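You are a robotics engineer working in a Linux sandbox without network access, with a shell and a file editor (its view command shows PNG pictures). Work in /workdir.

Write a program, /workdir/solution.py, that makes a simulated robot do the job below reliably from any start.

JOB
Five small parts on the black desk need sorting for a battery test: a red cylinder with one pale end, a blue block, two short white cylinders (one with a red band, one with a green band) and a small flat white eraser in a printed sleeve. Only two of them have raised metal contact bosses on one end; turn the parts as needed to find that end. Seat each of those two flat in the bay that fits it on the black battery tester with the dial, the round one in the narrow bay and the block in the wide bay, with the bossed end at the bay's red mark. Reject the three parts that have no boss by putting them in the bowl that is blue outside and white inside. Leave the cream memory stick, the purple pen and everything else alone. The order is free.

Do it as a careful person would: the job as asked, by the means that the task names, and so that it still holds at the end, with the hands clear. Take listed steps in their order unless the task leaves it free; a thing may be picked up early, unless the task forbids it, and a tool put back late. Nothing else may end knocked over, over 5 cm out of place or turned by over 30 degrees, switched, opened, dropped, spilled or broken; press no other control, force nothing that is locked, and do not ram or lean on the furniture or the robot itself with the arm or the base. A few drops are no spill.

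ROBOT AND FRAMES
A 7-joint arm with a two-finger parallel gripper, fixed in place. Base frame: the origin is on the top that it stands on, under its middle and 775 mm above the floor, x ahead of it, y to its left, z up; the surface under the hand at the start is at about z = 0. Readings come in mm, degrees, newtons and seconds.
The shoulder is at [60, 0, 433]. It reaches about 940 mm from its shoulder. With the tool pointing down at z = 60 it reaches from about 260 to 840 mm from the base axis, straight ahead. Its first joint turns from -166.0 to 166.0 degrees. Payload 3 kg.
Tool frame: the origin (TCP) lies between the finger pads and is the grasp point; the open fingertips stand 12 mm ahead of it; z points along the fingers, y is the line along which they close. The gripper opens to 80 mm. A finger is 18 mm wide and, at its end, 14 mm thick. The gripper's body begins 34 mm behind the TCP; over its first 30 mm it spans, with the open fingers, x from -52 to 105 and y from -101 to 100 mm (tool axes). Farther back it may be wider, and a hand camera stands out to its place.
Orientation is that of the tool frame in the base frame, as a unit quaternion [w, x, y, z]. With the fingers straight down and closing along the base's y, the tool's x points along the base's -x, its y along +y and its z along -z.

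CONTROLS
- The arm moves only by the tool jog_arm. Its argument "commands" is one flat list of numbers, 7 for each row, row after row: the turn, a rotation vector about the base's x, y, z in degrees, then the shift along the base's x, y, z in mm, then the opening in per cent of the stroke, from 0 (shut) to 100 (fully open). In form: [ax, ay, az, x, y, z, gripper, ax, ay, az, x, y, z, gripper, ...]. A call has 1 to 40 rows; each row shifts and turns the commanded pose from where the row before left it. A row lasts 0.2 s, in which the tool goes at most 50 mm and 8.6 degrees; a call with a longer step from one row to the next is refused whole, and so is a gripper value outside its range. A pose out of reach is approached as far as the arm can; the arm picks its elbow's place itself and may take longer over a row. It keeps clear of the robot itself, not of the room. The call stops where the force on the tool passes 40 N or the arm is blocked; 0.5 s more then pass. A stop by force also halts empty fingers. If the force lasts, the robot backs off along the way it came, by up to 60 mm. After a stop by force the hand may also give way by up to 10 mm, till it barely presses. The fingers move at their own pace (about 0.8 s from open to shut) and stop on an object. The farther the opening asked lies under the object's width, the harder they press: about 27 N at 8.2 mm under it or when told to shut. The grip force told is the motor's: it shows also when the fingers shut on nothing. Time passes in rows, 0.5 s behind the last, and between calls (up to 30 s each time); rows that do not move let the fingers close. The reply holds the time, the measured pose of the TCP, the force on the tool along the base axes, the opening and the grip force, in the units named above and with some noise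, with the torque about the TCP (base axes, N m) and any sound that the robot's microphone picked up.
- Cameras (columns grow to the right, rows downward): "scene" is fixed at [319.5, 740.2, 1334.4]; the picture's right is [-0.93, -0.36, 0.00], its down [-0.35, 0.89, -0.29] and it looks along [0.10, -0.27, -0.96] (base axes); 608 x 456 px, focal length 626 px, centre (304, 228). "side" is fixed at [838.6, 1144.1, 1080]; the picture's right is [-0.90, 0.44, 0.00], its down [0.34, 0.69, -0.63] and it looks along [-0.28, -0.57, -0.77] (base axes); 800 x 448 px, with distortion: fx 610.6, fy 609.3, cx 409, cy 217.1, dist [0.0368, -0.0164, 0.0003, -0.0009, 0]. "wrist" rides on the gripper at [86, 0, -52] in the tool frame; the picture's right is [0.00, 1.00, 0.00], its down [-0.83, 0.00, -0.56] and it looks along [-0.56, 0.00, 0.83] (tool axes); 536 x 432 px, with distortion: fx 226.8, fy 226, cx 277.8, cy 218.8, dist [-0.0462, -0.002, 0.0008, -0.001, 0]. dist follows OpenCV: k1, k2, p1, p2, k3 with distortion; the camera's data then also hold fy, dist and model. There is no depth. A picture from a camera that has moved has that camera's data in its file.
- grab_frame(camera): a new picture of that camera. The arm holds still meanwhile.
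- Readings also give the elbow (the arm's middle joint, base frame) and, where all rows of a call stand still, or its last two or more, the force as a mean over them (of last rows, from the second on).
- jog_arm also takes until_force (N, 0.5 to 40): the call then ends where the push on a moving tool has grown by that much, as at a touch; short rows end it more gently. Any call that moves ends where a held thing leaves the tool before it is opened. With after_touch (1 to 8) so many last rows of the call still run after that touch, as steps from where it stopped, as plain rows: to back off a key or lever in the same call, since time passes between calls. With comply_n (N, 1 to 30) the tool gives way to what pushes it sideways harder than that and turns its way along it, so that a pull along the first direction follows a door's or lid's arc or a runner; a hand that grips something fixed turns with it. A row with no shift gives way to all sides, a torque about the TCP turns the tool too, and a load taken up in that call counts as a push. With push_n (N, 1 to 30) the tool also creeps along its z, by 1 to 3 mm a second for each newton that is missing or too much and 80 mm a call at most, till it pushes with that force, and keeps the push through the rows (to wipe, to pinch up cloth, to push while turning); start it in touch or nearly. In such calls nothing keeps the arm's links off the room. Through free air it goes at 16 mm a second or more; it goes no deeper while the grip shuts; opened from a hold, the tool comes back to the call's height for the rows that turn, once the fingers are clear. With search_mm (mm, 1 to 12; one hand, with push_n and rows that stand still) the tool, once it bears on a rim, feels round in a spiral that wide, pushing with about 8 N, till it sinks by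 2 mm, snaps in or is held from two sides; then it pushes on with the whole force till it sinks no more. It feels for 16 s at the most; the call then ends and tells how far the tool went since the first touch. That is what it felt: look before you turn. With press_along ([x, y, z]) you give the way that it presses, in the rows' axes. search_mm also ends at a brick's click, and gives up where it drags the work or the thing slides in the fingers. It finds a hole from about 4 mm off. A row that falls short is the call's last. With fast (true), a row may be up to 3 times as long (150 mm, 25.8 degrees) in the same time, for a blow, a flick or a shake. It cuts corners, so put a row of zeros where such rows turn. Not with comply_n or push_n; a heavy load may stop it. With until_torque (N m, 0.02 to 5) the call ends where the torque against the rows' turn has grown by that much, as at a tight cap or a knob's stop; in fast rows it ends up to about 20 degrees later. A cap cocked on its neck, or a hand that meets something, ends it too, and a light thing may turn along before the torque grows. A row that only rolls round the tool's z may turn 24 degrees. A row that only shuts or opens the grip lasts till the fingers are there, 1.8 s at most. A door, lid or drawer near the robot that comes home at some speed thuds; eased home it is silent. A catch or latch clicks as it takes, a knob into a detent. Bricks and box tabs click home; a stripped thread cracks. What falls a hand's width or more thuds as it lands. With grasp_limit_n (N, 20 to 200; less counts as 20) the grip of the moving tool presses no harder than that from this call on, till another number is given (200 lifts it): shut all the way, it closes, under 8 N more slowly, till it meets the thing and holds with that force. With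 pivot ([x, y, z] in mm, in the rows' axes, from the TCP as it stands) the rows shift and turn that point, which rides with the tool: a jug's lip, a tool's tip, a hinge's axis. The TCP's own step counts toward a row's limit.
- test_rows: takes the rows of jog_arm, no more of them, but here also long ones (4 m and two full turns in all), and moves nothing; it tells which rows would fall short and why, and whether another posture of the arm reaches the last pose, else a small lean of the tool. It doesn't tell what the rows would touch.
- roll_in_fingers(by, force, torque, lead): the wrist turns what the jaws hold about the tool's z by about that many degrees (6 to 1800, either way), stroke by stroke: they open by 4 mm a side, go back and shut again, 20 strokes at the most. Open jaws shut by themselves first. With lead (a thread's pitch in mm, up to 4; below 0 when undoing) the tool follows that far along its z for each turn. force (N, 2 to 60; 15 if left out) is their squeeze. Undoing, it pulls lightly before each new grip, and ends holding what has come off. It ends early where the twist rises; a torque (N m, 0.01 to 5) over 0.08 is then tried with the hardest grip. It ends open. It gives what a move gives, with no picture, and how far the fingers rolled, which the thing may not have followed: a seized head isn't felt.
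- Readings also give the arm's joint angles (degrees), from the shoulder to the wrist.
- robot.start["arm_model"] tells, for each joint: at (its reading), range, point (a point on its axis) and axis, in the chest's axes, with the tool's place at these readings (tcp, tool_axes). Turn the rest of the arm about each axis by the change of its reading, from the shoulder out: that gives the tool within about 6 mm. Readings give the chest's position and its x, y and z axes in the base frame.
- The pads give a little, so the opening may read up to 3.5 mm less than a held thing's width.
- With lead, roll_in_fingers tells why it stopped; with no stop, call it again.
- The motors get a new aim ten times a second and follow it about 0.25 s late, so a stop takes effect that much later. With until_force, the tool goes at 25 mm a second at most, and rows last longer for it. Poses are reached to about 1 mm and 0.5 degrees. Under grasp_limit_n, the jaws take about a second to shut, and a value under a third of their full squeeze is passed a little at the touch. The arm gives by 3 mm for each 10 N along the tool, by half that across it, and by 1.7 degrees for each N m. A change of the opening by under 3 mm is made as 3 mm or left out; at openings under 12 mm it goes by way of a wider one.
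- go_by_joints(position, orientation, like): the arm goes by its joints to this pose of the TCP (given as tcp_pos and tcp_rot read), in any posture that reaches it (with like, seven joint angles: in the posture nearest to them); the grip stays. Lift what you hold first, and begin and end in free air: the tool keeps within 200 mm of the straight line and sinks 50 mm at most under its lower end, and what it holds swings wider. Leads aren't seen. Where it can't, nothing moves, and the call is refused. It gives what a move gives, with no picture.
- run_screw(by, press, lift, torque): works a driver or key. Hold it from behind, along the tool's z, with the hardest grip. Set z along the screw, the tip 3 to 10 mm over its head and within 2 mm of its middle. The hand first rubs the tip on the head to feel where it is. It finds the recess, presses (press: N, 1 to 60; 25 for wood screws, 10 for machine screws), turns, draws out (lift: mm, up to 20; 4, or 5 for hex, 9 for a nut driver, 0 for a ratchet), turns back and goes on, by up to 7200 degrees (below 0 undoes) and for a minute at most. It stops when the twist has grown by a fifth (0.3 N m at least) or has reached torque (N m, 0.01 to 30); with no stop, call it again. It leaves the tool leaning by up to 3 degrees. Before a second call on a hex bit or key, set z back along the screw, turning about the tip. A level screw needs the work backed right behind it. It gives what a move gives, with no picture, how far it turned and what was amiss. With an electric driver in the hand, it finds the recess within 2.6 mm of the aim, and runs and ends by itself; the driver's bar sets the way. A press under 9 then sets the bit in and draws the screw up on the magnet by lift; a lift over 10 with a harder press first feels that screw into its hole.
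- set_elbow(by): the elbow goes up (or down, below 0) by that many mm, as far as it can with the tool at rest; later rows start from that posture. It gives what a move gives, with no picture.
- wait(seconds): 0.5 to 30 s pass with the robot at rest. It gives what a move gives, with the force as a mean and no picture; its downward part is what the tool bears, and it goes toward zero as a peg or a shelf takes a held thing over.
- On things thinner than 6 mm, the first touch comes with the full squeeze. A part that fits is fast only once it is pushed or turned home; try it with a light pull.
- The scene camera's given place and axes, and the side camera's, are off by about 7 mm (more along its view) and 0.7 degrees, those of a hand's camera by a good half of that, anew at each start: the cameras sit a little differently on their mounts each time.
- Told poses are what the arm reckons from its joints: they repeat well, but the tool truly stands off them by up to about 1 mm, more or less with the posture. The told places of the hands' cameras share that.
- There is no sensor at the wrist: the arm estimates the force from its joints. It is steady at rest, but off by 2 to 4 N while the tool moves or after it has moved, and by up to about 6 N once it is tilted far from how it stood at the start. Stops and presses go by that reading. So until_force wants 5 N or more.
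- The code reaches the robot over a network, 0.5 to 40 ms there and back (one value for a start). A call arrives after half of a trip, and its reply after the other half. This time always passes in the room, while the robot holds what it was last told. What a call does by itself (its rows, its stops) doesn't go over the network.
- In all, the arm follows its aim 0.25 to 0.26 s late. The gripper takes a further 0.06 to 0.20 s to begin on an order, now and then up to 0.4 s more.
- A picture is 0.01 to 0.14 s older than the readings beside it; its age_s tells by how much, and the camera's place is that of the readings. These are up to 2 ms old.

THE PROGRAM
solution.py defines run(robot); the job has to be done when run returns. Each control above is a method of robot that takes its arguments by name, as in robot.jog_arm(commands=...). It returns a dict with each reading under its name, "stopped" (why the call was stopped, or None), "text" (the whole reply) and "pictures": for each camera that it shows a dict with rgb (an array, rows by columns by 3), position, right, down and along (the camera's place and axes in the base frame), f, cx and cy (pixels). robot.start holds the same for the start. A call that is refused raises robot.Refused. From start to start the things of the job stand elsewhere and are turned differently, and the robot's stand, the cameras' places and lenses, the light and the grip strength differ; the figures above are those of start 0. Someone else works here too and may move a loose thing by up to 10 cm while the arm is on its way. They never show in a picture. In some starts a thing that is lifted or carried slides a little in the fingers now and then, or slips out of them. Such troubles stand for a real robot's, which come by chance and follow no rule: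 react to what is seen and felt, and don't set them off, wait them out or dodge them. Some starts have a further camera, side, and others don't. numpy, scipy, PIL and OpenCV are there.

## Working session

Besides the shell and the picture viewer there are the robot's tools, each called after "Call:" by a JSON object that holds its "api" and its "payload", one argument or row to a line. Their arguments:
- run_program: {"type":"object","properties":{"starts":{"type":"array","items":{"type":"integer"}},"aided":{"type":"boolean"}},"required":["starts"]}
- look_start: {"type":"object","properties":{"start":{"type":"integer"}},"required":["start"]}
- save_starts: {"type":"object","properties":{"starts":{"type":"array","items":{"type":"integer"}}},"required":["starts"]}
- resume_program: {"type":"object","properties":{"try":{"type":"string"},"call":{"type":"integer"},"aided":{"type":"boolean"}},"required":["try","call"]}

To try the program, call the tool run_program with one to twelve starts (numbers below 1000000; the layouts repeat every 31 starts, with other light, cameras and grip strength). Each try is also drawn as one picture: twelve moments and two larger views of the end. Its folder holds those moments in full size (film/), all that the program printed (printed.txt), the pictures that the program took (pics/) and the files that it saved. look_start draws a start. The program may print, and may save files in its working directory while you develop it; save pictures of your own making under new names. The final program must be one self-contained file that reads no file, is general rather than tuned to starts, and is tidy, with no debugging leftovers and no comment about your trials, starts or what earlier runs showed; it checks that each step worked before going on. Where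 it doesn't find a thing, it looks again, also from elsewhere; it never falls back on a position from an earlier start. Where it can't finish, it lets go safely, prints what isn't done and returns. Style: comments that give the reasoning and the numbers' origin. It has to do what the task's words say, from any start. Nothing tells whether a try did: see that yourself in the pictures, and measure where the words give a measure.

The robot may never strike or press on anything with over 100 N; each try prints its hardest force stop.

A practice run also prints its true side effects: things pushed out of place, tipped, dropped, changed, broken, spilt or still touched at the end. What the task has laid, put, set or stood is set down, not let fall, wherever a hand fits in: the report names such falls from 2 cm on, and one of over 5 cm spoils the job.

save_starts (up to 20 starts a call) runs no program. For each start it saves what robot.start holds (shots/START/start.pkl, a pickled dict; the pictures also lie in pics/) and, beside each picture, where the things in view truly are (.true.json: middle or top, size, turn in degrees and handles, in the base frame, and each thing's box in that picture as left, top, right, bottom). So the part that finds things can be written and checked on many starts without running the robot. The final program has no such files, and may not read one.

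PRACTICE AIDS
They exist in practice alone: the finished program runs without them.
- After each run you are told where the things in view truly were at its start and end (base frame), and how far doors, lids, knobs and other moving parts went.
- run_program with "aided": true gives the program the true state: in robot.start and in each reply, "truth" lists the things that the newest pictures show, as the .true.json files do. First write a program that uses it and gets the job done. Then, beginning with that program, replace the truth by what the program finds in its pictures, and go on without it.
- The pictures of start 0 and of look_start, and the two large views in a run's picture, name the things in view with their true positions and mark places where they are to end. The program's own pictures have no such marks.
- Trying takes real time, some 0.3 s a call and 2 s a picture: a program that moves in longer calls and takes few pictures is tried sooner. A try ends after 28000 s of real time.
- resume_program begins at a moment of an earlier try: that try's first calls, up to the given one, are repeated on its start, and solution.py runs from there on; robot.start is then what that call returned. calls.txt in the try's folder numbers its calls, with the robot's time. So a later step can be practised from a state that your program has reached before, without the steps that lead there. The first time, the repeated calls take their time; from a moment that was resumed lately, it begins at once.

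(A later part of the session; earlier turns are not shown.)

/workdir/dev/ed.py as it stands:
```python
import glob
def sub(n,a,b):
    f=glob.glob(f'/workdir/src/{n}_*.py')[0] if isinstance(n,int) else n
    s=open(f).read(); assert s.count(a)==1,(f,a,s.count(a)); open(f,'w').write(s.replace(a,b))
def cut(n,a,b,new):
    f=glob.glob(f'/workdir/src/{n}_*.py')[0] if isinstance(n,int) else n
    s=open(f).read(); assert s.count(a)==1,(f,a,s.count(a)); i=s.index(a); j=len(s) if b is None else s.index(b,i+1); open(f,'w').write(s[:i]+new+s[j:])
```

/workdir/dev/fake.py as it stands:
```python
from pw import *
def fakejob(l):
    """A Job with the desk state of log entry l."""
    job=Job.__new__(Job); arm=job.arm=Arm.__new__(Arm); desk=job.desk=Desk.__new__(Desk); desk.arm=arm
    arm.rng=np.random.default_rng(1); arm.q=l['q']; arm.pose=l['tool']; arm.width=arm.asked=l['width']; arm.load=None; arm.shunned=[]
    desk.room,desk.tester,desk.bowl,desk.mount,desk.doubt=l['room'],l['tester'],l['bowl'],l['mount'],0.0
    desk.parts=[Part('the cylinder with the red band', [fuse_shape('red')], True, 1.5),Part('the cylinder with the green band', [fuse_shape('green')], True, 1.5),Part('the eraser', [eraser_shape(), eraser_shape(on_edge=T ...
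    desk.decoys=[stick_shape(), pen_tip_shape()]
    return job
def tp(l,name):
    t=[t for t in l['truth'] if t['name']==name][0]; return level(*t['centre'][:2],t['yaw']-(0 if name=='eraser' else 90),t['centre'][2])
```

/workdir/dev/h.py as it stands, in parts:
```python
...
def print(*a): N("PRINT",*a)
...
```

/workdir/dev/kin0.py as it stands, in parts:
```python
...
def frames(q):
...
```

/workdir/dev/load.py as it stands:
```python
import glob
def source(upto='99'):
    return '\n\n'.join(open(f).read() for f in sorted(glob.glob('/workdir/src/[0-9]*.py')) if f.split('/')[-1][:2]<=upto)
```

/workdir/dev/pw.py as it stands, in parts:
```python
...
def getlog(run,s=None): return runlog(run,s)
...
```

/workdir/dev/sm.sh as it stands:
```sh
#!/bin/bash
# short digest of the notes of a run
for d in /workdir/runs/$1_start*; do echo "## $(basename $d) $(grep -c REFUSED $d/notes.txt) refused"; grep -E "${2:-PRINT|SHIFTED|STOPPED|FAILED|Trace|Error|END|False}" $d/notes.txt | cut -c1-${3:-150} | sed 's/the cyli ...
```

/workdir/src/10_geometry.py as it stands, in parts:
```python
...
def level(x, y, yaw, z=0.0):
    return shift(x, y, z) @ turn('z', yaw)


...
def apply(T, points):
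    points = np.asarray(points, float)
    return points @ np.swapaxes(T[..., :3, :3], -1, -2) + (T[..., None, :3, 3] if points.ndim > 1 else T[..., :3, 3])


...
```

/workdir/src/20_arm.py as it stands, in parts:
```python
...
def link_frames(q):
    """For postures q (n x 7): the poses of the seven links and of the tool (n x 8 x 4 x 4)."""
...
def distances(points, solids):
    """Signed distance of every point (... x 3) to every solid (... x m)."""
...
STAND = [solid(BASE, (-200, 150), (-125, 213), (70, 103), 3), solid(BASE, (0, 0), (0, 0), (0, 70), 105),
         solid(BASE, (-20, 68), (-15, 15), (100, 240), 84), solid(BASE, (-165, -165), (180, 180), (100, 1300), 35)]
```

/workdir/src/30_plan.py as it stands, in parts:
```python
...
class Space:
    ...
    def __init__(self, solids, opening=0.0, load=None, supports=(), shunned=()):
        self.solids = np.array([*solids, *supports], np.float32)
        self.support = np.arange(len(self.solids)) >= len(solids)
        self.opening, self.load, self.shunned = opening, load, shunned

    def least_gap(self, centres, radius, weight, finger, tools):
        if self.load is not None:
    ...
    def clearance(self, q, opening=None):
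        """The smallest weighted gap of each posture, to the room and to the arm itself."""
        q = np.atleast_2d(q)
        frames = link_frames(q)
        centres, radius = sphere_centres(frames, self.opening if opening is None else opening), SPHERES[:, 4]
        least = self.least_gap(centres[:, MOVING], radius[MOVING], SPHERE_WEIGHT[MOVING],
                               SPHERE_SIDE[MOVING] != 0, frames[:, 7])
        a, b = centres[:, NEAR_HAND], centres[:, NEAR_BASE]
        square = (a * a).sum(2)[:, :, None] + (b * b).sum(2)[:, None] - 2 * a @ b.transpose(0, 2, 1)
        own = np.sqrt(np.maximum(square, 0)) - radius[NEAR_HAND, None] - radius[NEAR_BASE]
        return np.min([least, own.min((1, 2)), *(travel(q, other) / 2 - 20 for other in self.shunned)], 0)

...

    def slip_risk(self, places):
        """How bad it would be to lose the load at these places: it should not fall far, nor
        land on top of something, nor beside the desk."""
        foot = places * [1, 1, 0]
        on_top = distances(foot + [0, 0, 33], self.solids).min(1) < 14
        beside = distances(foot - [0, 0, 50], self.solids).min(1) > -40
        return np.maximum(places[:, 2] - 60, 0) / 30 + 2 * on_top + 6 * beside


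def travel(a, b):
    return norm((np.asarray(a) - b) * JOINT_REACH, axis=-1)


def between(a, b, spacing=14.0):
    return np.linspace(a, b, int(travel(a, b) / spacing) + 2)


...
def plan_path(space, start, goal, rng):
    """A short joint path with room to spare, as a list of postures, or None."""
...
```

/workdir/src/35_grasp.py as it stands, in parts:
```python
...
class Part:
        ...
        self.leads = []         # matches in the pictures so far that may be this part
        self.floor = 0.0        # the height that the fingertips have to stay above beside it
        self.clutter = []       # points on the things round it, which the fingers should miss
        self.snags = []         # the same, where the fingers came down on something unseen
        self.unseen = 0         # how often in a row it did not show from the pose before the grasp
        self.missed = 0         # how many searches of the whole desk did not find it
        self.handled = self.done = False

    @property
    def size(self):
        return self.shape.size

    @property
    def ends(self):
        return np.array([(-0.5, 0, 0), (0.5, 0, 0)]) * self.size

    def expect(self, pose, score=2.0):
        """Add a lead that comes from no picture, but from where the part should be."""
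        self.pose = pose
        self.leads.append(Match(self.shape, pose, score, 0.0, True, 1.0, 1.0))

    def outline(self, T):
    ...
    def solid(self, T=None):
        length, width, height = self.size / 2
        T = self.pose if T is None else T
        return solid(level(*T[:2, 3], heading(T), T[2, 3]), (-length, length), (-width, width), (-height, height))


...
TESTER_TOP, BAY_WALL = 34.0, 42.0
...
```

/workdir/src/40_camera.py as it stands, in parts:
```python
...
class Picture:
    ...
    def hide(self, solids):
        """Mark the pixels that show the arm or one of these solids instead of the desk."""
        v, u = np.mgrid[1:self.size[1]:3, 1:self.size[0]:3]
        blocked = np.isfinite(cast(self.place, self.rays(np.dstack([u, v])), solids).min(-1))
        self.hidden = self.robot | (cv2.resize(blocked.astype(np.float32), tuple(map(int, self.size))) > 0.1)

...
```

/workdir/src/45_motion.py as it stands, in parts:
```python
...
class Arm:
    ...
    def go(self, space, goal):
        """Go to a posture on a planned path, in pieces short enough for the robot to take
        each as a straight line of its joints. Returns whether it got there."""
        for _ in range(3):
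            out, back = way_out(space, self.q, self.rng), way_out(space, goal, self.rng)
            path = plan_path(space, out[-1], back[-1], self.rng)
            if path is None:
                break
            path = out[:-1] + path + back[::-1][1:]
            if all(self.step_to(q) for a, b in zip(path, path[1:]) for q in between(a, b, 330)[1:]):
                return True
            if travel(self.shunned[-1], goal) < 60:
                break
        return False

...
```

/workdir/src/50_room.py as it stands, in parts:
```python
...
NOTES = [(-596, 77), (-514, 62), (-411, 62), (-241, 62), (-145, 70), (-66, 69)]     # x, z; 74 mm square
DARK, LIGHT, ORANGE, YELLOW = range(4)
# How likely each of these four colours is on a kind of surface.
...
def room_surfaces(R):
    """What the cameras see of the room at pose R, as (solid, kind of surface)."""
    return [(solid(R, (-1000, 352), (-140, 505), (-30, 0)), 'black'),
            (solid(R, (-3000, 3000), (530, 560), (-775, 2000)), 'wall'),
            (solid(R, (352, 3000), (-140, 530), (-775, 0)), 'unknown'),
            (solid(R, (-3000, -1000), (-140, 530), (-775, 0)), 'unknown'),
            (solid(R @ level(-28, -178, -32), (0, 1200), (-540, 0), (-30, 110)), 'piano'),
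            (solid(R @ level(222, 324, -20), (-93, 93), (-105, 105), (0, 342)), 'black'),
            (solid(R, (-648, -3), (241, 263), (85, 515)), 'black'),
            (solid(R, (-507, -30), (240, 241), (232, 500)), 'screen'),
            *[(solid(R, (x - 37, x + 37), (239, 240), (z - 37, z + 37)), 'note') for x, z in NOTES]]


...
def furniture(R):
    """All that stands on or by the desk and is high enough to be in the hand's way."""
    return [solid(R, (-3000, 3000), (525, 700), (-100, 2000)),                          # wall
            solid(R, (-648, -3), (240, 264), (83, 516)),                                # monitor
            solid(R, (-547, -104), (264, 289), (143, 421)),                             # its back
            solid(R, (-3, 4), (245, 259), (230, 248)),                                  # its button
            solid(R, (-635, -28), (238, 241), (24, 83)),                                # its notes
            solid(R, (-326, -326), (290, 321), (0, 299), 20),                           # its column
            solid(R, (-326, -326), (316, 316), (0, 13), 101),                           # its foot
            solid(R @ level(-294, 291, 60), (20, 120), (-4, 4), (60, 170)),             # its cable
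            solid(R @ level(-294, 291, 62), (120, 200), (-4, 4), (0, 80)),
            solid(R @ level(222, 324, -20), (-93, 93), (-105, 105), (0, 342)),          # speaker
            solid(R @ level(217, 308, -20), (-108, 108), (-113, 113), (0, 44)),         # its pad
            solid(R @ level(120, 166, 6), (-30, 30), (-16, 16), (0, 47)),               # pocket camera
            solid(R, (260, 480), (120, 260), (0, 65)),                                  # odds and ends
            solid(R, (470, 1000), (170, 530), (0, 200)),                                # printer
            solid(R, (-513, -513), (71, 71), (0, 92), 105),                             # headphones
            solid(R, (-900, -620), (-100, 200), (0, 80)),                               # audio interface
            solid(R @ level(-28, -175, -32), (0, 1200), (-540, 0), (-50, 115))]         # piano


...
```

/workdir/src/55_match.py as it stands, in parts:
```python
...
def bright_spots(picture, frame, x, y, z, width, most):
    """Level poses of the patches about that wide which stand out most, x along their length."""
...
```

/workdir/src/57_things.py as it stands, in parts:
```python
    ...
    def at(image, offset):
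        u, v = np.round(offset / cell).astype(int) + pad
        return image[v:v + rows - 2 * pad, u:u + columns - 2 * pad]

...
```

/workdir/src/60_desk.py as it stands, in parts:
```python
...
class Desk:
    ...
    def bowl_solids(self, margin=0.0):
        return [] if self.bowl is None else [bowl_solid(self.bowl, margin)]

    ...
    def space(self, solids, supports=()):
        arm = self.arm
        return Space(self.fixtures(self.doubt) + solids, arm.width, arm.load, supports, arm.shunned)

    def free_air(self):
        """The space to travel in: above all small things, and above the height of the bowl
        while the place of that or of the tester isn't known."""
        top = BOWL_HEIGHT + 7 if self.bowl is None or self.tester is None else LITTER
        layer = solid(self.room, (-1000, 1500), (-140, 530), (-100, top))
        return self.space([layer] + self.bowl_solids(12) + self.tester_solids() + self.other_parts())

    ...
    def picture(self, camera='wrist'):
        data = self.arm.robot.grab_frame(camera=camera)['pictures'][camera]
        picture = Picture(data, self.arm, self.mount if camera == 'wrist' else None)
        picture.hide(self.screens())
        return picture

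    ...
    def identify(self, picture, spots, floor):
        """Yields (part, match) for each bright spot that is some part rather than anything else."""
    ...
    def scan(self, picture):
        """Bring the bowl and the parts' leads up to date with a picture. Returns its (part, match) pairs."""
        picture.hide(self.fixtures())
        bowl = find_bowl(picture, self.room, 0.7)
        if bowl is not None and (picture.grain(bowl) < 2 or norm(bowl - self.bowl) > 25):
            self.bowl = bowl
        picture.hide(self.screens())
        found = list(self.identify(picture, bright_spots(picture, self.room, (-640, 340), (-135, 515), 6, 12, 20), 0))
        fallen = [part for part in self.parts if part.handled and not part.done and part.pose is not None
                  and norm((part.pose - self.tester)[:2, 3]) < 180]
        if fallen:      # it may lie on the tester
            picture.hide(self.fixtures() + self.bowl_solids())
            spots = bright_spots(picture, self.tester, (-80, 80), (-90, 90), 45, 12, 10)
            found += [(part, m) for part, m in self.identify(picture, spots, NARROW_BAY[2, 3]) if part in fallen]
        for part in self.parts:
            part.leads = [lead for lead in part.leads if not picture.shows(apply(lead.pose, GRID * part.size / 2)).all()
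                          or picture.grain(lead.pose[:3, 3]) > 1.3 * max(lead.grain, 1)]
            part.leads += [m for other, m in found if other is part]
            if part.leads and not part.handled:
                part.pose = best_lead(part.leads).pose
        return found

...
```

Call:
{"api": "run_program", "payload": {
  "starts": [1036,1000,1005,1031],
  "aided": true
}}

```text
start 1036: the program ran to its end; ended at 53 s after 22 calls; force stops 0; side effects: none; picture: runs/035_start1036/film.png
truly, at the start (base frame, mm): aa cell middle [314.0, 353.0, 7.0], turned 25.0 degrees; tester cell bay top [222.0, 231.0, 37.0], turned -135.0 degrees; nine volt battery middle [354.0, 252.0, 9.0], turned 65.0 degrees; tester nine volt bay top [171.0, 180.0, 37.0], turned -135.0 degrees; cartridge fuse middle [382.0, 325.0, 5.0], turned -135.0 degrees; cereal bowl middle [417.0, 446.0, 34.0], turned -135.0 degrees; cartridge fuse middle [230.0, 340.0, 5.0], turned -115.0 degrees; eraser middle [609.0, 15.0, 4.0], turned -21.0 degrees; sticky note middle [552.0, 185.0, 62.0], turned -135.0 degrees; sticky note middle [484.0, 118.0, 70.0], turned -135.0 degrees; sticky note middle [672.0, 306.0, 62.0], turned -135.0 degrees; sticky note middle [428.0, 62.0, 69.0], turned -135.0 degrees; sticky note middle [745.0, 378.0, 62.0], turned -135.0 degrees; white charging cord middle [521.0, 247.0, 2.0]
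truly, at the end (base frame, mm): aa cell middle [314.0, 353.0, 7.0], turned 25.0 degrees; tester cell bay top [222.0, 231.0, 37.0], turned -135.0 degrees; nine volt battery middle [354.0, 252.0, 9.0], turned 65.0 degrees; tester nine volt bay top [171.0, 180.0, 37.0], turned -135.0 degrees; cartridge fuse middle [382.0, 325.0, 5.0], turned -135.0 degrees; cereal bowl middle [417.0, 446.0, 34.0], turned -135.0 degrees; cartridge fuse middle [230.0, 340.0, 5.0], turned -115.0 degrees; eraser middle [609.0, 15.0, 4.0], turned -21.0 degrees; pen middle [441.0, 248.0, 5.0], turned -129.0 degrees; battery tester middle [212.0, 184.0, 23.0], turned -135.0 degrees; headphones middle [624.0, 497.0, 44.0], turned 177.0 degrees; middle desk drawer middle [463.0, 409.0, -89.0], slid to 0.0 (shut 0.0, open 312.0); white charging cord middle [521.0, 247.0, 2.0]; sticky note middle [552.0, 185.0, 62.0], turned -135.0 degrees; battery tester button middle [215.0, 113.0, 38.0], slid to -0.0 (shut 0.0, open 3.0); sticky note middle [484.0, 118.0, 70.0], turned -135.0 degrees
truly, parts that move: middle desk drawer slides from 0 (shut) to 312 (open) mm: 0 at the start, 0 to 0 on the way, 0 at the end; battery tester button slides from 0 (shut) to 3 (open) mm: -0 at the start, -0 to -0 on the way, -0 at the end; battery tester needle turns from 0 (shut) to 76 (open) degrees: -0 at the start, -0 to -0 on the way, -0 at the end; right desk drawer slides from 0 (shut) to 312 (open) mm: 0 at the start, 0 to 0 on the way, 0 at the end; camera record button slides from 0 (shut) to 3 (open) mm: -0 at the start, -0 to -0 on the way, -0 at the end

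start 1000: the program ran to its end; ended at 53 s after 23 calls; force stops 0; side effects: none; picture: runs/035_start1000/film.png
truly, at the start (base frame, mm): aa cell middle [314.0, 353.0, 7.0], turned 25.0 degrees; tester cell bay top [222.0, 231.0, 37.0], turned -135.0 degrees; nine volt battery middle [354.0, 252.0, 9.0], turned 65.0 degrees; tester nine volt bay top [171.0, 180.0, 37.0], turned -135.0 degrees; cartridge fuse middle [382.0, 325.0, 5.0], turned -135.0 degrees; cereal bowl middle [417.0, 446.0, 34.0], turned -135.0 degrees; cartridge fuse middle [230.0, 340.0, 5.0], turned -115.0 degrees; eraser middle [589.0, 12.0, 4.0], turned 1.0 degrees; sticky note middle [484.0, 118.0, 70.0], turned -135.0 degrees; sticky note middle [552.0, 185.0, 62.0], turned -135.0 degrees; sticky note middle [428.0, 62.0, 69.0], turned -135.0 degrees; sticky note middle [672.0, 306.0, 62.0], turned -135.0 degrees; white charging cord middle [521.0, 247.0, 2.0]
truly, at the end (base frame, mm): aa cell middle [314.0, 353.0, 7.0], turned 25.0 degrees; tester cell bay top [222.0, 231.0, 37.0], turned -135.0 degrees; nine volt battery middle [354.0, 252.0, 9.0], turned 65.0 degrees; tester nine volt bay top [171.0, 180.0, 37.0], turned -135.0 degrees; cartridge fuse middle [382.0, 325.0, 5.0], turned -135.0 degrees; cereal bowl middle [417.0, 446.0, 34.0], turned -135.0 degrees; cartridge fuse middle [230.0, 340.0, 5.0], turned -115.0 degrees; eraser middle [589.0, 12.0, 4.0], turned 1.0 degrees; pen middle [441.0, 248.0, 5.0], turned -129.0 degrees; battery tester middle [212.0, 184.0, 23.0], turned -135.0 degrees; middle desk drawer middle [463.0, 409.0, -89.0], slid to 0.0 (shut 0.0, open 312.0); headphones middle [624.0, 497.0, 44.0], turned 177.0 degrees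; white charging cord middle [521.0, 247.0, 2.0]; battery tester button middle [215.0, 113.0, 38.0], slid to -0.0 (shut 0.0, open 3.0); sticky note middle [552.0, 185.0, 62.0], turned -135.0 degrees; sticky note middle [484.0, 118.0, 70.0], turned -135.0 degrees
truly, parts that move: middle desk drawer slides from 0 (shut) to 312 (open) mm: 0 at the start, 0 to 0 on the way, 0 at the end; battery tester button slides from 0 (shut) to 3 (open) mm: -0 at the start, -0 to -0 on the way, -0 at the end; battery tester needle turns from 0 (shut) to 76 (open) degrees: -0 at the start, -0 to -0 on the way, -0 at the end; camera record button slides from 0 (shut) to 3 (open) mm: -0 at the start, -0 to -0 on the way, -0 at the end

start 1005: the program ran to its end; ended at 52 s after 23 calls; force stops 0; side effects: none; picture: runs/035_start1005/film.png
truly, at the start (base frame, mm): aa cell middle [314.0, 353.0, 7.0], turned 25.0 degrees; tester cell bay top [222.0, 231.0, 37.0], turned -135.0 degrees; nine volt battery middle [354.0, 251.0, 9.0], turned 65.0 degrees; tester nine volt bay top [171.0, 180.0, 37.0], turned -135.0 degrees; cartridge fuse middle [383.0, 325.0, 5.0], turned -135.0 degrees; cereal bowl middle [417.0, 445.0, 34.0], turned -135.0 degrees; cartridge fuse middle [230.0, 340.0, 5.0], turned -115.0 degrees; eraser middle [609.0, 15.0, 4.0], turned -21.0 degrees; sticky note middle [484.0, 117.0, 70.0], turned -135.0 degrees; sticky note middle [552.0, 185.0, 62.0], turned -135.0 degrees; sticky note middle [428.0, 62.0, 69.0], turned -135.0 degrees; sticky note middle [672.0, 306.0, 62.0], turned -135.0 degrees; white charging cord middle [521.0, 246.0, 2.0]
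truly, at the end (base frame, mm): aa cell middle [314.0, 353.0, 7.0], turned 25.0 degrees; tester cell bay top [222.0, 231.0, 37.0], turned -135.0 degrees; nine volt battery middle [354.0, 251.0, 9.0], turned 65.0 degrees; tester nine volt bay top [171.0, 180.0, 37.0], turned -135.0 degrees; cartridge fuse middle [383.0, 325.0, 5.0], turned -135.0 degrees; cereal bowl middle [417.0, 445.0, 34.0], turned -135.0 degrees; cartridge fuse middle [230.0, 340.0, 5.0], turned -115.0 degrees; eraser middle [609.0, 15.0, 4.0], turned -21.0 degrees; headphones middle [624.0, 497.0, 44.0], turned 177.0 degrees; pen middle [441.0, 248.0, 5.0], turned -129.0 degrees; middle desk drawer middle [463.0, 408.0, -89.0], slid to 0.0 (shut 0.0, open 312.0); white charging cord middle [521.0, 246.0, 2.0]; sticky note middle [672.0, 306.0, 62.0], turned -135.0 degrees; sticky note middle [552.0, 185.0, 62.0], turned -135.0 degrees; sticky note middle [745.0, 378.0, 62.0], turned -135.0 degrees; battery tester middle [212.0, 184.0, 23.0], turned -135.0 degrees
truly, parts that move: middle desk drawer slides from 0 (shut) to 312 (open) mm: 0 at the start, 0 to 0 on the way, 0 at the end; battery tester button slides from 0 (shut) to 3 (open) mm: -0 at the start, -0 to -0 on the way, -0 at the end; battery tester needle turns from 0 (shut) to 76 (open) degrees: -0 at the start, -0 to -0 on the way, -0 at the end; camera record button slides from 0 (shut) to 3 (open) mm: -0 at the start, -0 to -0 on the way, -0 at the end; right desk drawer slides from 0 (shut) to 312 (open) mm: 0 at the start, 0 to 0 on the way, 0 at the end

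start 1031: the program ran to its end; ended at 47 s after 18 calls; force stops 0; side effects: none; picture: runs/035_start1031/film.png
truly, at the start (base frame, mm): aa cell middle [314.0, 353.0, 7.0], turned 25.0 degrees; tester cell bay top [222.0, 231.0, 37.0], turned -135.0 degrees; nine volt battery middle [354.0, 252.0, 9.0], turned 65.0 degrees; tester nine volt bay top [171.0, 180.0, 37.0], turned -135.0 degrees; cartridge fuse middle [382.0, 325.0, 5.0], turned -135.0 degrees; cereal bowl middle [417.0, 446.0, 34.0], turned -135.0 degrees; cartridge fuse middle [230.0, 340.0, 5.0], turned -115.0 degrees; eraser middle [589.0, 12.0, 4.0], turned 1.0 degrees; piano a sharp one key middle [-16.0, 658.0, 18.0], slid to -0.0 (shut 0.0, open 9.0); piano c sharp two key middle [-57.0, 651.0, 18.0], slid to -0.0 (shut 0.0, open 9.0); piano a one key middle [-6.0, 690.0, 6.0], slid to -0.0 (shut 0.0, open 9.0); piano d sharp two key middle [-84.0, 646.0, 18.0], slid to -0.0 (shut 0.0, open 9.0); piano b one key middle [-33.0, 692.0, 6.0], slid to -0.0 (shut 0.0, open 9.0); piano c two key middle [-52.0, 687.0, 6.0], slid to -0.0 (shut 0.0, open 9.0); piano f sharp two key middle [-126.0, 639.0, 18.0], slid to -0.0 (shut 0.0, open 9.0); piano d two key middle [-77.0, 683.0, 6.0], slid to -0.0 (shut 0.0, open 9.0)
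truly, at the end (base frame, mm): aa cell middle [314.0, 353.0, 7.0], turned 25.0 degrees; tester cell bay top [222.0, 231.0, 37.0], turned -135.0 degrees; nine volt battery middle [354.0, 252.0, 9.0], turned 65.0 degrees; tester nine volt bay top [171.0, 180.0, 37.0], turned -135.0 degrees; cartridge fuse middle [382.0, 325.0, 5.0], turned -135.0 degrees; cereal bowl middle [417.0, 446.0, 34.0], turned -135.0 degrees; cartridge fuse middle [230.0, 340.0, 5.0], turned -115.0 degrees; eraser middle [589.0, 12.0, 4.0], turned 1.0 degrees; headphones middle [624.0, 497.0, 44.0], turned 177.0 degrees; pen middle [441.0, 248.0, 5.0], turned -129.0 degrees; middle desk drawer middle [463.0, 409.0, -89.0], slid to 0.0 (shut 0.0, open 312.0); white charging cord middle [521.0, 247.0, 2.0]; sticky note middle [672.0, 306.0, 62.0], turned -135.0 degrees; sticky note middle [552.0, 185.0, 62.0], turned -135.0 degrees; sticky note middle [745.0, 378.0, 62.0], turned -135.0 degrees; battery tester middle [212.0, 184.0, 23.0], turned -135.0 degrees
truly, parts that move: piano a sharp one key slides from 0 (shut) to 9 (open) mm: -0 at the start, -0 to -0 on the way, -0 at the end; piano c sharp two key slides from 0 (shut) to 9 (open) mm: -0 at the start, -0 to -0 on the way, -0 at the end; piano a one key slides from 0 (shut) to 9 (open) mm: -0 at the start, -0 to -0 on the way, -0 at the end; piano d sharp two key slides from 0 (shut) to 9 (open) mm: -0 at the start, -0 to -0 on the way, -0 at the end; piano b one key slides from 0 (shut) to 9 (open) mm: -0 at the start, -0 to -0 on the way, -0 at the end; piano c two key slides from 0 (shut) to 9 (open) mm: -0 at the start, -0 to -0 on the way, -0 at the end; piano f sharp two key slides from 0 (shut) to 9 (open) mm: -0 at the start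, -0 to -0 on the way, -0 at the end; piano d two key slides from 0 (shut) to 9 (open) mm: -0 at the start, -0 to -0 on the way, -0 at the end
```

```bash
cd /workdir/dev; ./sm.sh 035 "fit_notes|room0|get_bear|STOPPED|FAILED|Trace|Error|END|SHIFT|Giving"
```

```text
## 035_start1000 0 refused
[0|0s] room0 [-24.7 -19.8] -2.3deg
[20|31s] fit_notes #8 doubt 0.0 end [-0.2 -0.2] -0.2deg
[20|31s] get_bearings room [-1.1 -0.2] -0.2deg doubt 0.0 tester [-0.   0.6] 0.1deg leads [1, 1, 1, 1, 1]
[23|52s] END cpu 28
## 035_start1005 0 refused
[0|0s] room0 [-41.2  -2.8] 0.7deg
[20|30s] fit_notes #8 doubt 0.0 end [-0.  -2.1] -0.3deg
[20|30s] get_bearings room [-1.4 -2.1] -0.3deg doubt 0.0 tester [0.3 0.4] 0.0deg leads [1, 1, 2, 1, 1]
[23|52s] END cpu 29
## 035_start1031 0 refused
[0|0s] room0 [13. -6.] 1.0deg
[15|25s] fit_notes #8 doubt 0.0 end [ 0.  -0.5] -0.1deg
[15|25s] get_bearings room [-0.5 -0.5] -0.1deg doubt 0.0 tester [0.3 0.7] 0.2deg leads [1, 1, 3, 1, 1]
[18|47s] END cpu 27
## 035_start1036 0 refused
[0|0s] room0 [-12.8  14. ] -0.5deg
[19|31s] fit_notes #8 doubt 0.0 end [-0.4 -0.4] -0.1deg
[19|31s] get_bearings room [-0.8 -0.4] -0.1deg doubt 0.0 tester [0.5 0.2] -0.1deg leads [1, 2, 1, 1, 1]
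[22|53s] END cpu 29
```

```bash
cd /workdir/dev; cat > t21.py <<'E'
from pw import *
import glob
for d in sorted(glob.glob('../runs/0[23][3-7]_start*/log.pkl')):
    G=pickle.load(open(d,'rb')); 
    if not G['log']: continue
    R=G['log'][-1]['room']; carries=[]; cur=[]
    for m in G['moves']:
        if m['k']=='go_by_joints' and m['load'] is not None: cur.append(m)
        elif cur and m['k']=='grab_frame' or (cur and m['load'] is None): carries.append(cur); cur=[]
    out=[]
    for c in carries:
        P=apply(inv(R),np.concatenate([link_frames(between(m['q0'],m['q']))[:,7,:3,3] for m in c]))
        L=norm(np.diff(P,axis=0),axis=1).sum(); s='%.0f/z%.0f'%(L,P[:,2].max())
        if P[0,1]>252: i=np.argmax(P[:,1]<252); s+='[from %d,%d cross x%.0f z%.0f %.0fs]'%(*P[0,:2],P[i,0],P[i,2],sum(min(m['dt'],2.5) for m in c))
        out.append(s)
    print(d[8:-8],*out)
E
python3 t21.py
```

```text
023_start1 335/z107 235/z108 399/z121 110/z59 153/z79 206/z94
023_start12 267/z108 228/z103 161/z84 302/z88
023_start14 276/z109 234/z107 521/z108 55/z58 139/z59 280/z79 235/z92 37/z98
023_start18 293/z113 232/z107 1536/z577[from -123,339 cross x-429 z568 16s] 265/z84 217/z101
023_start20 278/z107 235/z107 1487/z591[from -81,346 cross x-469 z570 19s] 143/z85 188/z92
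023_start24 285/z115 234/z106 281/z106 187/z83 200/z94
023_start28 266/z111 238/z110 155/z83 183/z89
023_start29 250/z117 238/z112 491/z128 243/z71 1/z49 168/z80 303/z95
026_start12 257/z118 474/z106 1573/z575[from -57,324 cross x-418 z564 14s] 267/z85 212/z94
026_start18 305/z104 230/z104 1589/z609[from -120,340 cross x-577 z606 15s] 151/z85 204/z92
026_start20 337/z107 245/z105 1719/z646[from -77,345 cross x-528 z585 22s] 145/z85 205/z100
026_start28 277/z106 270/z108 143/z84 192/z93 1540/z594[from -6,301 cross x-516 z557 17s]
026_start29 261/z108 476/z105 564/z162 229/z80 221/z91
027_start66 283/z109 252/z115 1723/z664[from -145,356 cross x-439 z635 18s] 243/z85 206/z94
027_start67 264/z110 388/z104 1505/z604[from -61,347 cross x-392 z569 16s] 202/z84 194/z102
027_start69 275/z117 263/z110 1501/z579[from 0,362 cross x-499 z576 12s] 254/z83 354/z107
027_start71 264/z115 233/z108 418/z155 209/z83 219/z101
027_start72 223/z112 309/z106 380/z106 226/z80 223/z91
027_start77 384/z124 225/z103 333/z110 212/z79 256/z94
027_start78 207/z111 312/z104 518/z106 169/z80 220/z90
027_start79 239/z109 334/z107 302/z128 157/z81 242/z95
027_start83 230/z112 379/z105 295/z141 170/z80 206/z97
027_start90 306/z123 414/z108 1433/z588[from -6,300 cross x-453 z557 14s] 155/z84 193/z98
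034_start105 322/z120 230/z111 1582/z561[from -57,325 cross x-462 z554 15s] 186/z84 215/z107
035_start1000
035_start1005
035_start1031
035_start1036
```

```bash
cd /workdir/dev; python3 - <<'E'
from ed import *
cut(30,"    def slip_risk(self","\n\ndef travel(",'''    def slip_risk(self, places):
        """How bad it would be to lose the load at these places: it should not fall far, nor land
        on top of something, nor beside the desk, nor so far out that the hand can't turn there."""
        foot = places * [1, 1, 0]
        on_top = distances(foot + [0, 0, 33], self.solids).min(1) < 14
        beside = distances(foot - [0, 0, 50], self.solids).min(1) > -40
        far_out = np.maximum(norm(foot, axis=1) - 560, 0) / 12
        return np.clip(places[:, 2] - 60, 0, 250) / 30 + 2 * on_top + 6 * beside + far_out
''')
E
cat > t22.py <<'E'
from fake import *
for a in sys.argv[1:]:
    run,s=a.split(':'); G=getlog(run,int(s)); l=G['log'][-1]; R=l['room']; carries=[]; cur=[]
    for m in G['moves']:
        if m['k']=='go_by_joints' and m['load'] is not None: cur.append(m)
        elif cur and m['k']=='grab_frame' or (cur and m['load'] is None): carries.append(cur); cur=[]
    c=max(carries,key=len); job=fakejob(l); arm=job.arm; arm.load=c[0]['load']; arm.width=c[0]['w']
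    for k in range(2):
        arm.q=c[0]['q0']; qs=[arm.q]
        def st(q): qs.append(q); return True
        arm.step_to=st; t=time.process_time(); sp=job.desk.free_air(); arm.go(sp,c[-1]['q'])
        way=np.concatenate([between(a,b) for a,b in zip(qs,qs[1:])]); P=apply(inv(R),link_frames(way)[:,7,:3,3]); i=np.argmax(P[:,1]<252); g=sp.clearance(way)
        print(a,'L %.0f zmax %.0f from %d,%d cross x%.0f z%.0f xmin %.0f n %d gap<10: %d <20: %d cpu %.0f'%(norm(np.diff(P,axis=0),axis=1).sum(),P[:,2].max(),*P[0,:2],P[i,0],P[i,2],P[P[:,1]>100,0].min(),len(qs),(g<10).sum(),(g<20).sum(),time.process_time()-t),flush=True)
E
export OMP_NUM_THREADS=1; python3 t22.py 026:18 026:20 027:66 027:67 > r0.txt & python3 t22.py 027:69 027:90 034:105 026:12 > r1.txt; wait; cat r0.txt r1.txt
```

```text
026:18 L 1847 zmax 636 from -120,340 cross x-478 z600 xmin -491 n 10 gap<10: 4 <20: 17 cpu 9
026:18 L 1529 zmax 569 from -120,340 cross x-349 z562 xmin -420 n 12 gap<10: 4 <20: 20 cpu 8
026:20 L 1679 zmax 586 from -77,345 cross x-336 z561 xmin -386 n 12 gap<10: 2 <20: 10 cpu 8
026:20 L 1774 zmax 666 from -77,345 cross x-344 z649 xmin -358 n 15 gap<10: 2 <20: 4 cpu 11
027:66 L 1708 zmax 613 from -145,356 cross x-378 z582 xmin -406 n 13 gap<10: 2 <20: 2 cpu 9
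027:66 L 1679 zmax 616 from -145,356 cross x-355 z595 xmin -365 n 10 gap<10: 2 <20: 2 cpu 9
027:67 L 1476 zmax 628 from -61,347 cross x-472 z581 xmin -489 n 10 gap<10: 0 <20: 9 cpu 10
027:67 L 1557 zmax 553 from -61,347 cross x-448 z548 xmin -491 n 10 gap<10: 0 <20: 19 cpu 7
027:69 L 1633 zmax 642 from 0,362 cross x-471 z583 xmin -473 n 9 gap<10: 0 <20: 13 cpu 11
027:69 L 1694 zmax 641 from 0,362 cross x-463 z631 xmin -474 n 11 gap<10: 0 <20: 8 cpu 7
027:90 L 1771 zmax 621 from -6,300 cross x-429 z565 xmin -472 n 9 gap<10: 2 <20: 3 cpu 12
027:90 L 1407 zmax 578 from -6,300 cross x-459 z558 xmin -491 n 11 gap<10: 2 <20: 3 cpu 10
034:105 L 1630 zmax 563 from -57,325 cross x-367 z563 xmin -368 n 13 gap<10: 4 <20: 29 cpu 13
034:105 L 1555 zmax 587 from -57,325 cross x-469 z553 xmin -497 n 11 gap<10: 4 <20: 28 cpu 16
026:12 L 1754 zmax 579 from -57,324 cross x-480 z561 xmin -489 n 11 gap<10: 4 <20: 38 cpu 10
026:12 L 1728 zmax 557 from -57,324 cross x-336 z554 xmin -342 n 12 gap<10: 4 <20: 38 cpu 11
```

```bash
cd /workdir/dev; python3 - <<'E'
from ed import *
cut(30,"    def slip_risk(self","\n\ndef travel(",'''    def with_lane(self, start, goal, width):
        """The same space, with the tool kept within `width` of the line between two postures' places,
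        as seen from above. What slips out there lands on desk that the hand can get at."""
        a, b = link_frames([start, goal])[:, 7, :2, 3]
        narrow = copy(self)
        narrow.lane = solid(level(*a, np.degrees(np.arctan2(*(b - a)[::-1]))), (0, norm(b - a)), (0, 0), (-2e3, 2e3), width)
        return narrow

    def slip_risk(self, places):
        """How bad it would be to lose the load at these places: it should not fall far, nor
        land on top of something, nor beside the desk."""
        foot = places * [1, 1, 0]
        on_top = distances(foot + [0, 0, 33], self.solids).min(1) < 14
        beside = distances(foot - [0, 0, 50], self.solids).min(1) > -40
        return np.maximum(places[:, 2] - 60, 0) / 30 + 2 * on_top + 6 * beside
''')
sub(30,"        self.opening, self.load, self.shunned = opening, load, shunned\n","        self.opening, self.load, self.shunned = opening, load, shunned\n        self.lane = None\n")
sub(30,"        return np.min([least, own.min((1, 2)),","""        if self.lane is not None:
            least = np.minimum(least, -distances(frames[:, 7, :3, 3], [self.lane])[:, 0])
        return np.min([least, own.min((1, 2)),""")
sub(45,"""            path = plan_path(space, out[-1], back[-1], self.rng)
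            if path is None:
""","""            ends, path = (out[-1], back[-1]), None
            if self.load is not None:
                path = plan_path(space.with_lane(*ends, 130), *ends, self.rng)
            path = path or plan_path(space, *ends, self.rng)
            if path is None:
""")
E
export OMP_NUM_THREADS=1; timeout 560 python3 t22.py 026:18 026:20 027:66 027:67 > r0.txt & timeout 560 python3 t22.py 027:69 027:90 034:105 026:12 > r1.txt; wait; cat r0.txt r1.txt
```

```text
026:18 L 1778 zmax 604 from -120,340 cross x-306 z599 xmin -344 n 13 gap<10: 3 <20: 31 cpu 8
026:18 L 1528 zmax 615 from -120,340 cross x-311 z607 xmin -332 n 15 gap<10: 3 <20: 20 cpu 8
026:20 L 1810 zmax 667 from -77,345 cross x-259 z667 xmin -328 n 13 gap<10: 2 <20: 6 cpu 11
026:20 L 1472 zmax 601 from -77,345 cross x-268 z576 xmin -299 n 14 gap<10: 2 <20: 8 cpu 12
027:66 L 1551 zmax 615 from -145,356 cross x-327 z590 xmin -337 n 12 gap<10: 2 <20: 2 cpu 8
027:66 L 1476 zmax 566 from -145,356 cross x-330 z556 xmin -372 n 11 gap<10: 1 <20: 10 cpu 11
027:67 L 1350 zmax 549 from -61,347 cross x-267 z542 xmin -298 n 13 gap<10: 0 <20: 13 cpu 12
027:67 L 1344 zmax 547 from -61,347 cross x-255 z546 xmin -314 n 12 gap<10: 0 <20: 13 cpu 8
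027:69 L 1485 zmax 618 from 0,362 cross x-234 z607 xmin -281 n 10 gap<10: 0 <20: 4 cpu 14
027:69 L 1514 zmax 598 from 0,362 cross x-224 z586 xmin -282 n 13 gap<10: 0 <20: 3 cpu 9
027:90 L 1618 zmax 573 from -6,300 cross x-224 z549 xmin -262 n 12 gap<10: 2 <20: 3 cpu 9
027:90 L 1508 zmax 598 from -6,300 cross x-232 z567 xmin -259 n 11 gap<10: 2 <20: 2 cpu 8
034:105 L 1590 zmax 590 from -57,325 cross x-255 z552 xmin -288 n 12 gap<10: 4 <20: 46 cpu 13
034:105 L 1369 zmax 547 from -57,325 cross x-187 z547 xmin -250 n 12 gap<10: 5 <20: 23 cpu 15
026:12 L 1474 zmax 558 from -57,324 cross x-215 z543 xmin -282 n 10 gap<10: 4 <20: 38 cpu 15
026:12 L 1567 zmax 577 from -57,324 cross x-163 z556 xmin -230 n 12 gap<10: 4 <20: 19 cpu 14
```

```bash
cd /workdir/dev; sed -i 's/with_lane(\*ends, 130)/with_lane(*ends, 80)/' ../src/45_motion.py
export OMP_NUM_THREADS=1; timeout 560 python3 t22.py 026:18 026:20 027:66 027:67 > r0.txt & timeout 560 python3 t22.py 027:69 027:90 034:105 026:12 > r1.txt; wait; cat r0.txt r1.txt
```

```text
026:18 L 1390 zmax 561 from -120,340 cross x-216 z556 xmin -262 n 12 gap<10: 3 <20: 11 cpu 7
026:18 L 1635 zmax 570 from -120,340 cross x-246 z551 xmin -276 n 14 gap<10: 3 <20: 28 cpu 14
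026:20 L 1397 zmax 564 from -77,345 cross x-210 z558 xmin -301 n 14 gap<10: 19 <20: 48 cpu 17
026:20 L 1356 zmax 581 from -77,345 cross x-199 z571 xmin -288 n 12 gap<10: 2 <20: 4 cpu 14
027:66 L 1496 zmax 551 from -145,356 cross x-271 z546 xmin -320 n 11 gap<10: 2 <20: 2 cpu 9
027:66 L 2140 zmax 822 from -145,356 cross x-268 z808 xmin -339 n 14 gap<10: 2 <20: 2 cpu 17
027:67 L 1373 zmax 558 from -61,347 cross x-198 z553 xmin -248 n 14 gap<10: 0 <20: 3 cpu 18
027:67 L 1362 zmax 549 from -61,347 cross x-195 z547 xmin -243 n 12 gap<10: 0 <20: 5 cpu 7
027:69 L 1333 zmax 554 from 0,362 cross x-144 z544 xmin -258 n 13 gap<10: 0 <20: 20 cpu 13
027:69 L 1494 zmax 596 from 0,362 cross x-167 z575 xmin -220 n 12 gap<10: 0 <20: 3 cpu 14
027:90 L 1776 zmax 702 from -6,300 cross x-94 z679 xmin -228 n 12 gap<10: 2 <20: 3 cpu 9
027:90 L 1646 zmax 615 from -6,300 cross x-178 z597 xmin -264 n 13 gap<10: 2 <20: 3 cpu 8
034:105 L 1479 zmax 568 from -57,325 cross x-188 z550 xmin -251 n 12 gap<10: 4 <20: 39 cpu 13
034:105 L 1536 zmax 563 from -57,325 cross x-180 z557 xmin -260 n 15 gap<10: 9 <20: 53 cpu 21
026:12 L 1480 zmax 548 from -57,324 cross x-186 z547 xmin -249 n 11 gap<10: 4 <20: 34 cpu 12
026:12 L 1554 zmax 582 from -57,324 cross x-121 z556 xmin -192 n 14 gap<10: 5 <20: 33 cpu 11
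```

```bash
cd /workdir/dev; python3 - <<'E'
from ed import *
cut(30,"    def with_lane(self","    def slip_risk(self",'''    def with_lane(self, start, goal):
        """The same space, with the tool kept near the line between two postures' places as seen
        from above. What slips out there lands on desk that the hand can get at."""
        a, b = link_frames([start, goal])[:, 7, :2, 3]
        line = level(*a, np.degrees(np.arctan2(*(b - a)[::-1])))
        narrow = copy(self)
        narrow.lane = solid(line, (0, norm(b - a)), (0, 0), (-2000, 2000), 115)
        return narrow

''')
sub(30,"""        if self.lane is not None:
            least = np.minimum(least, -distances(frames[:, 7, :3, 3], [self.lane])[:, 0])
""","""        if self.lane is not None:       # it counts half, so that it gives way before the furniture
            least = np.minimum(least, -distances(frames[:, 7, :3, 3], [self.lane])[:, 0] / 2)
""")
sub(45,"with_lane(*ends, 80)","with_lane(*ends)")
sub(50,"DARK, LIGHT, ORANGE","MONITOR = (-648, -3), (240, 264), (83, 516)     # its ranges of x, y and z\nDARK, LIGHT, ORANGE")
sub(50,"(solid(R, (-648, -3), (241, 263), (85, 515)), 'black'),","(solid(R, *MONITOR), 'black'),")
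sub(50,"(solid(R, (-507, -30), (240, 241), (232, 500)), 'screen'),","(solid(R, (-507, -30), (239, 240), (232, 500)), 'screen'),")
sub(50,"            solid(R, (-648, -3), (240, 264), (83, 516)),                                # monitor\n","            solid(R, *MONITOR),\n")
sub(35,"""    @property
    def ends(self):""","""    @property
    def on_tester(self):
        return TESTER_TOP < self.floor <= BAY_WALL

    @property
    def ends(self):""")
cut(60,"        fallen = [part for part in self.parts if part.handled","        for part in self.parts:\n            part.leads = [lead",'''        shown = copy(picture)
        loose = [part for part in self.parts if part.handled and not part.done and part.pose is not None]
        for frame, x, y, floor in self.ledges():
            fallen = [part for part in loose if distances(part.pose[:3, 3], [solid(frame, x, y, (0, 2000))])[0] < 90]
            if fallen:
                picture.hide(STAND + self.bowl_solids())
                spots = bright_spots(picture, frame, x, y, floor + 6, 12, 10)
                found += [(part, m) for part, m in self.identify(picture, spots, floor) if part in fallen]
''')
E
grep -n "def scan" -A28 ../src/60_desk.py
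```

```text
224:    def scan(self, picture):
225-        """Bring the bowl and the parts' leads up to date with a picture. Returns its (part, match) pairs."""
226-        picture.hide(self.fixtures())
227-        bowl = find_bowl(picture, self.room, 0.7)
228-        if bowl is not None and (picture.grain(bowl) < 2 or norm(bowl - self.bowl) > 25):
229-            self.bowl = bowl
230-        picture.hide(self.screens())
231-        found = list(self.identify(picture, bright_spots(picture, self.room, (-640, 340), (-135, 515), 6, 12, 20), 0))
232-        shown = copy(picture)
233-        loose = [part for part in self.parts if part.handled and not part.done and part.pose is not None]
234-        for frame, x, y, floor in self.ledges():
235-            fallen = [part for part in loose if distances(part.pose[:3, 3], [solid(frame, x, y, (0, 2000))])[0] < 90]
236-            if fallen:
237-                picture.hide(STAND + self.bowl_solids())
238-                spots = bright_spots(picture, frame, x, y, floor + 6, 12, 10)
239-                found += [(part, m) for part, m in self.identify(picture, spots, floor) if part in fallen]
240-        for part in self.parts:
241-            part.leads = [lead for lead in part.leads if not picture.shows(apply(lead.pose, GRID * part.size / 2)).all()
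242-                          or picture.grain(lead.pose[:3, 3]) > 1.3 * max(lead.grain, 1)]
243-            part.leads += [m for other, m in found if other is part]
244-            if part.leads and not part.handled:
245-                part.pose = best_lead(part.leads).pose
246-        return found
247-
248-    def locate(self, part):
249-        """Set the part's pose from a close look at it. Leads are followed up first, each place
250-        from two sides at most; where there are none, the desk is searched."""
251-        sweep = self.sweep(apply(self.room, (-130, 130, 0)) if part.pose is None else part.pose[:3, 3], 260)
252-        tried = []
```

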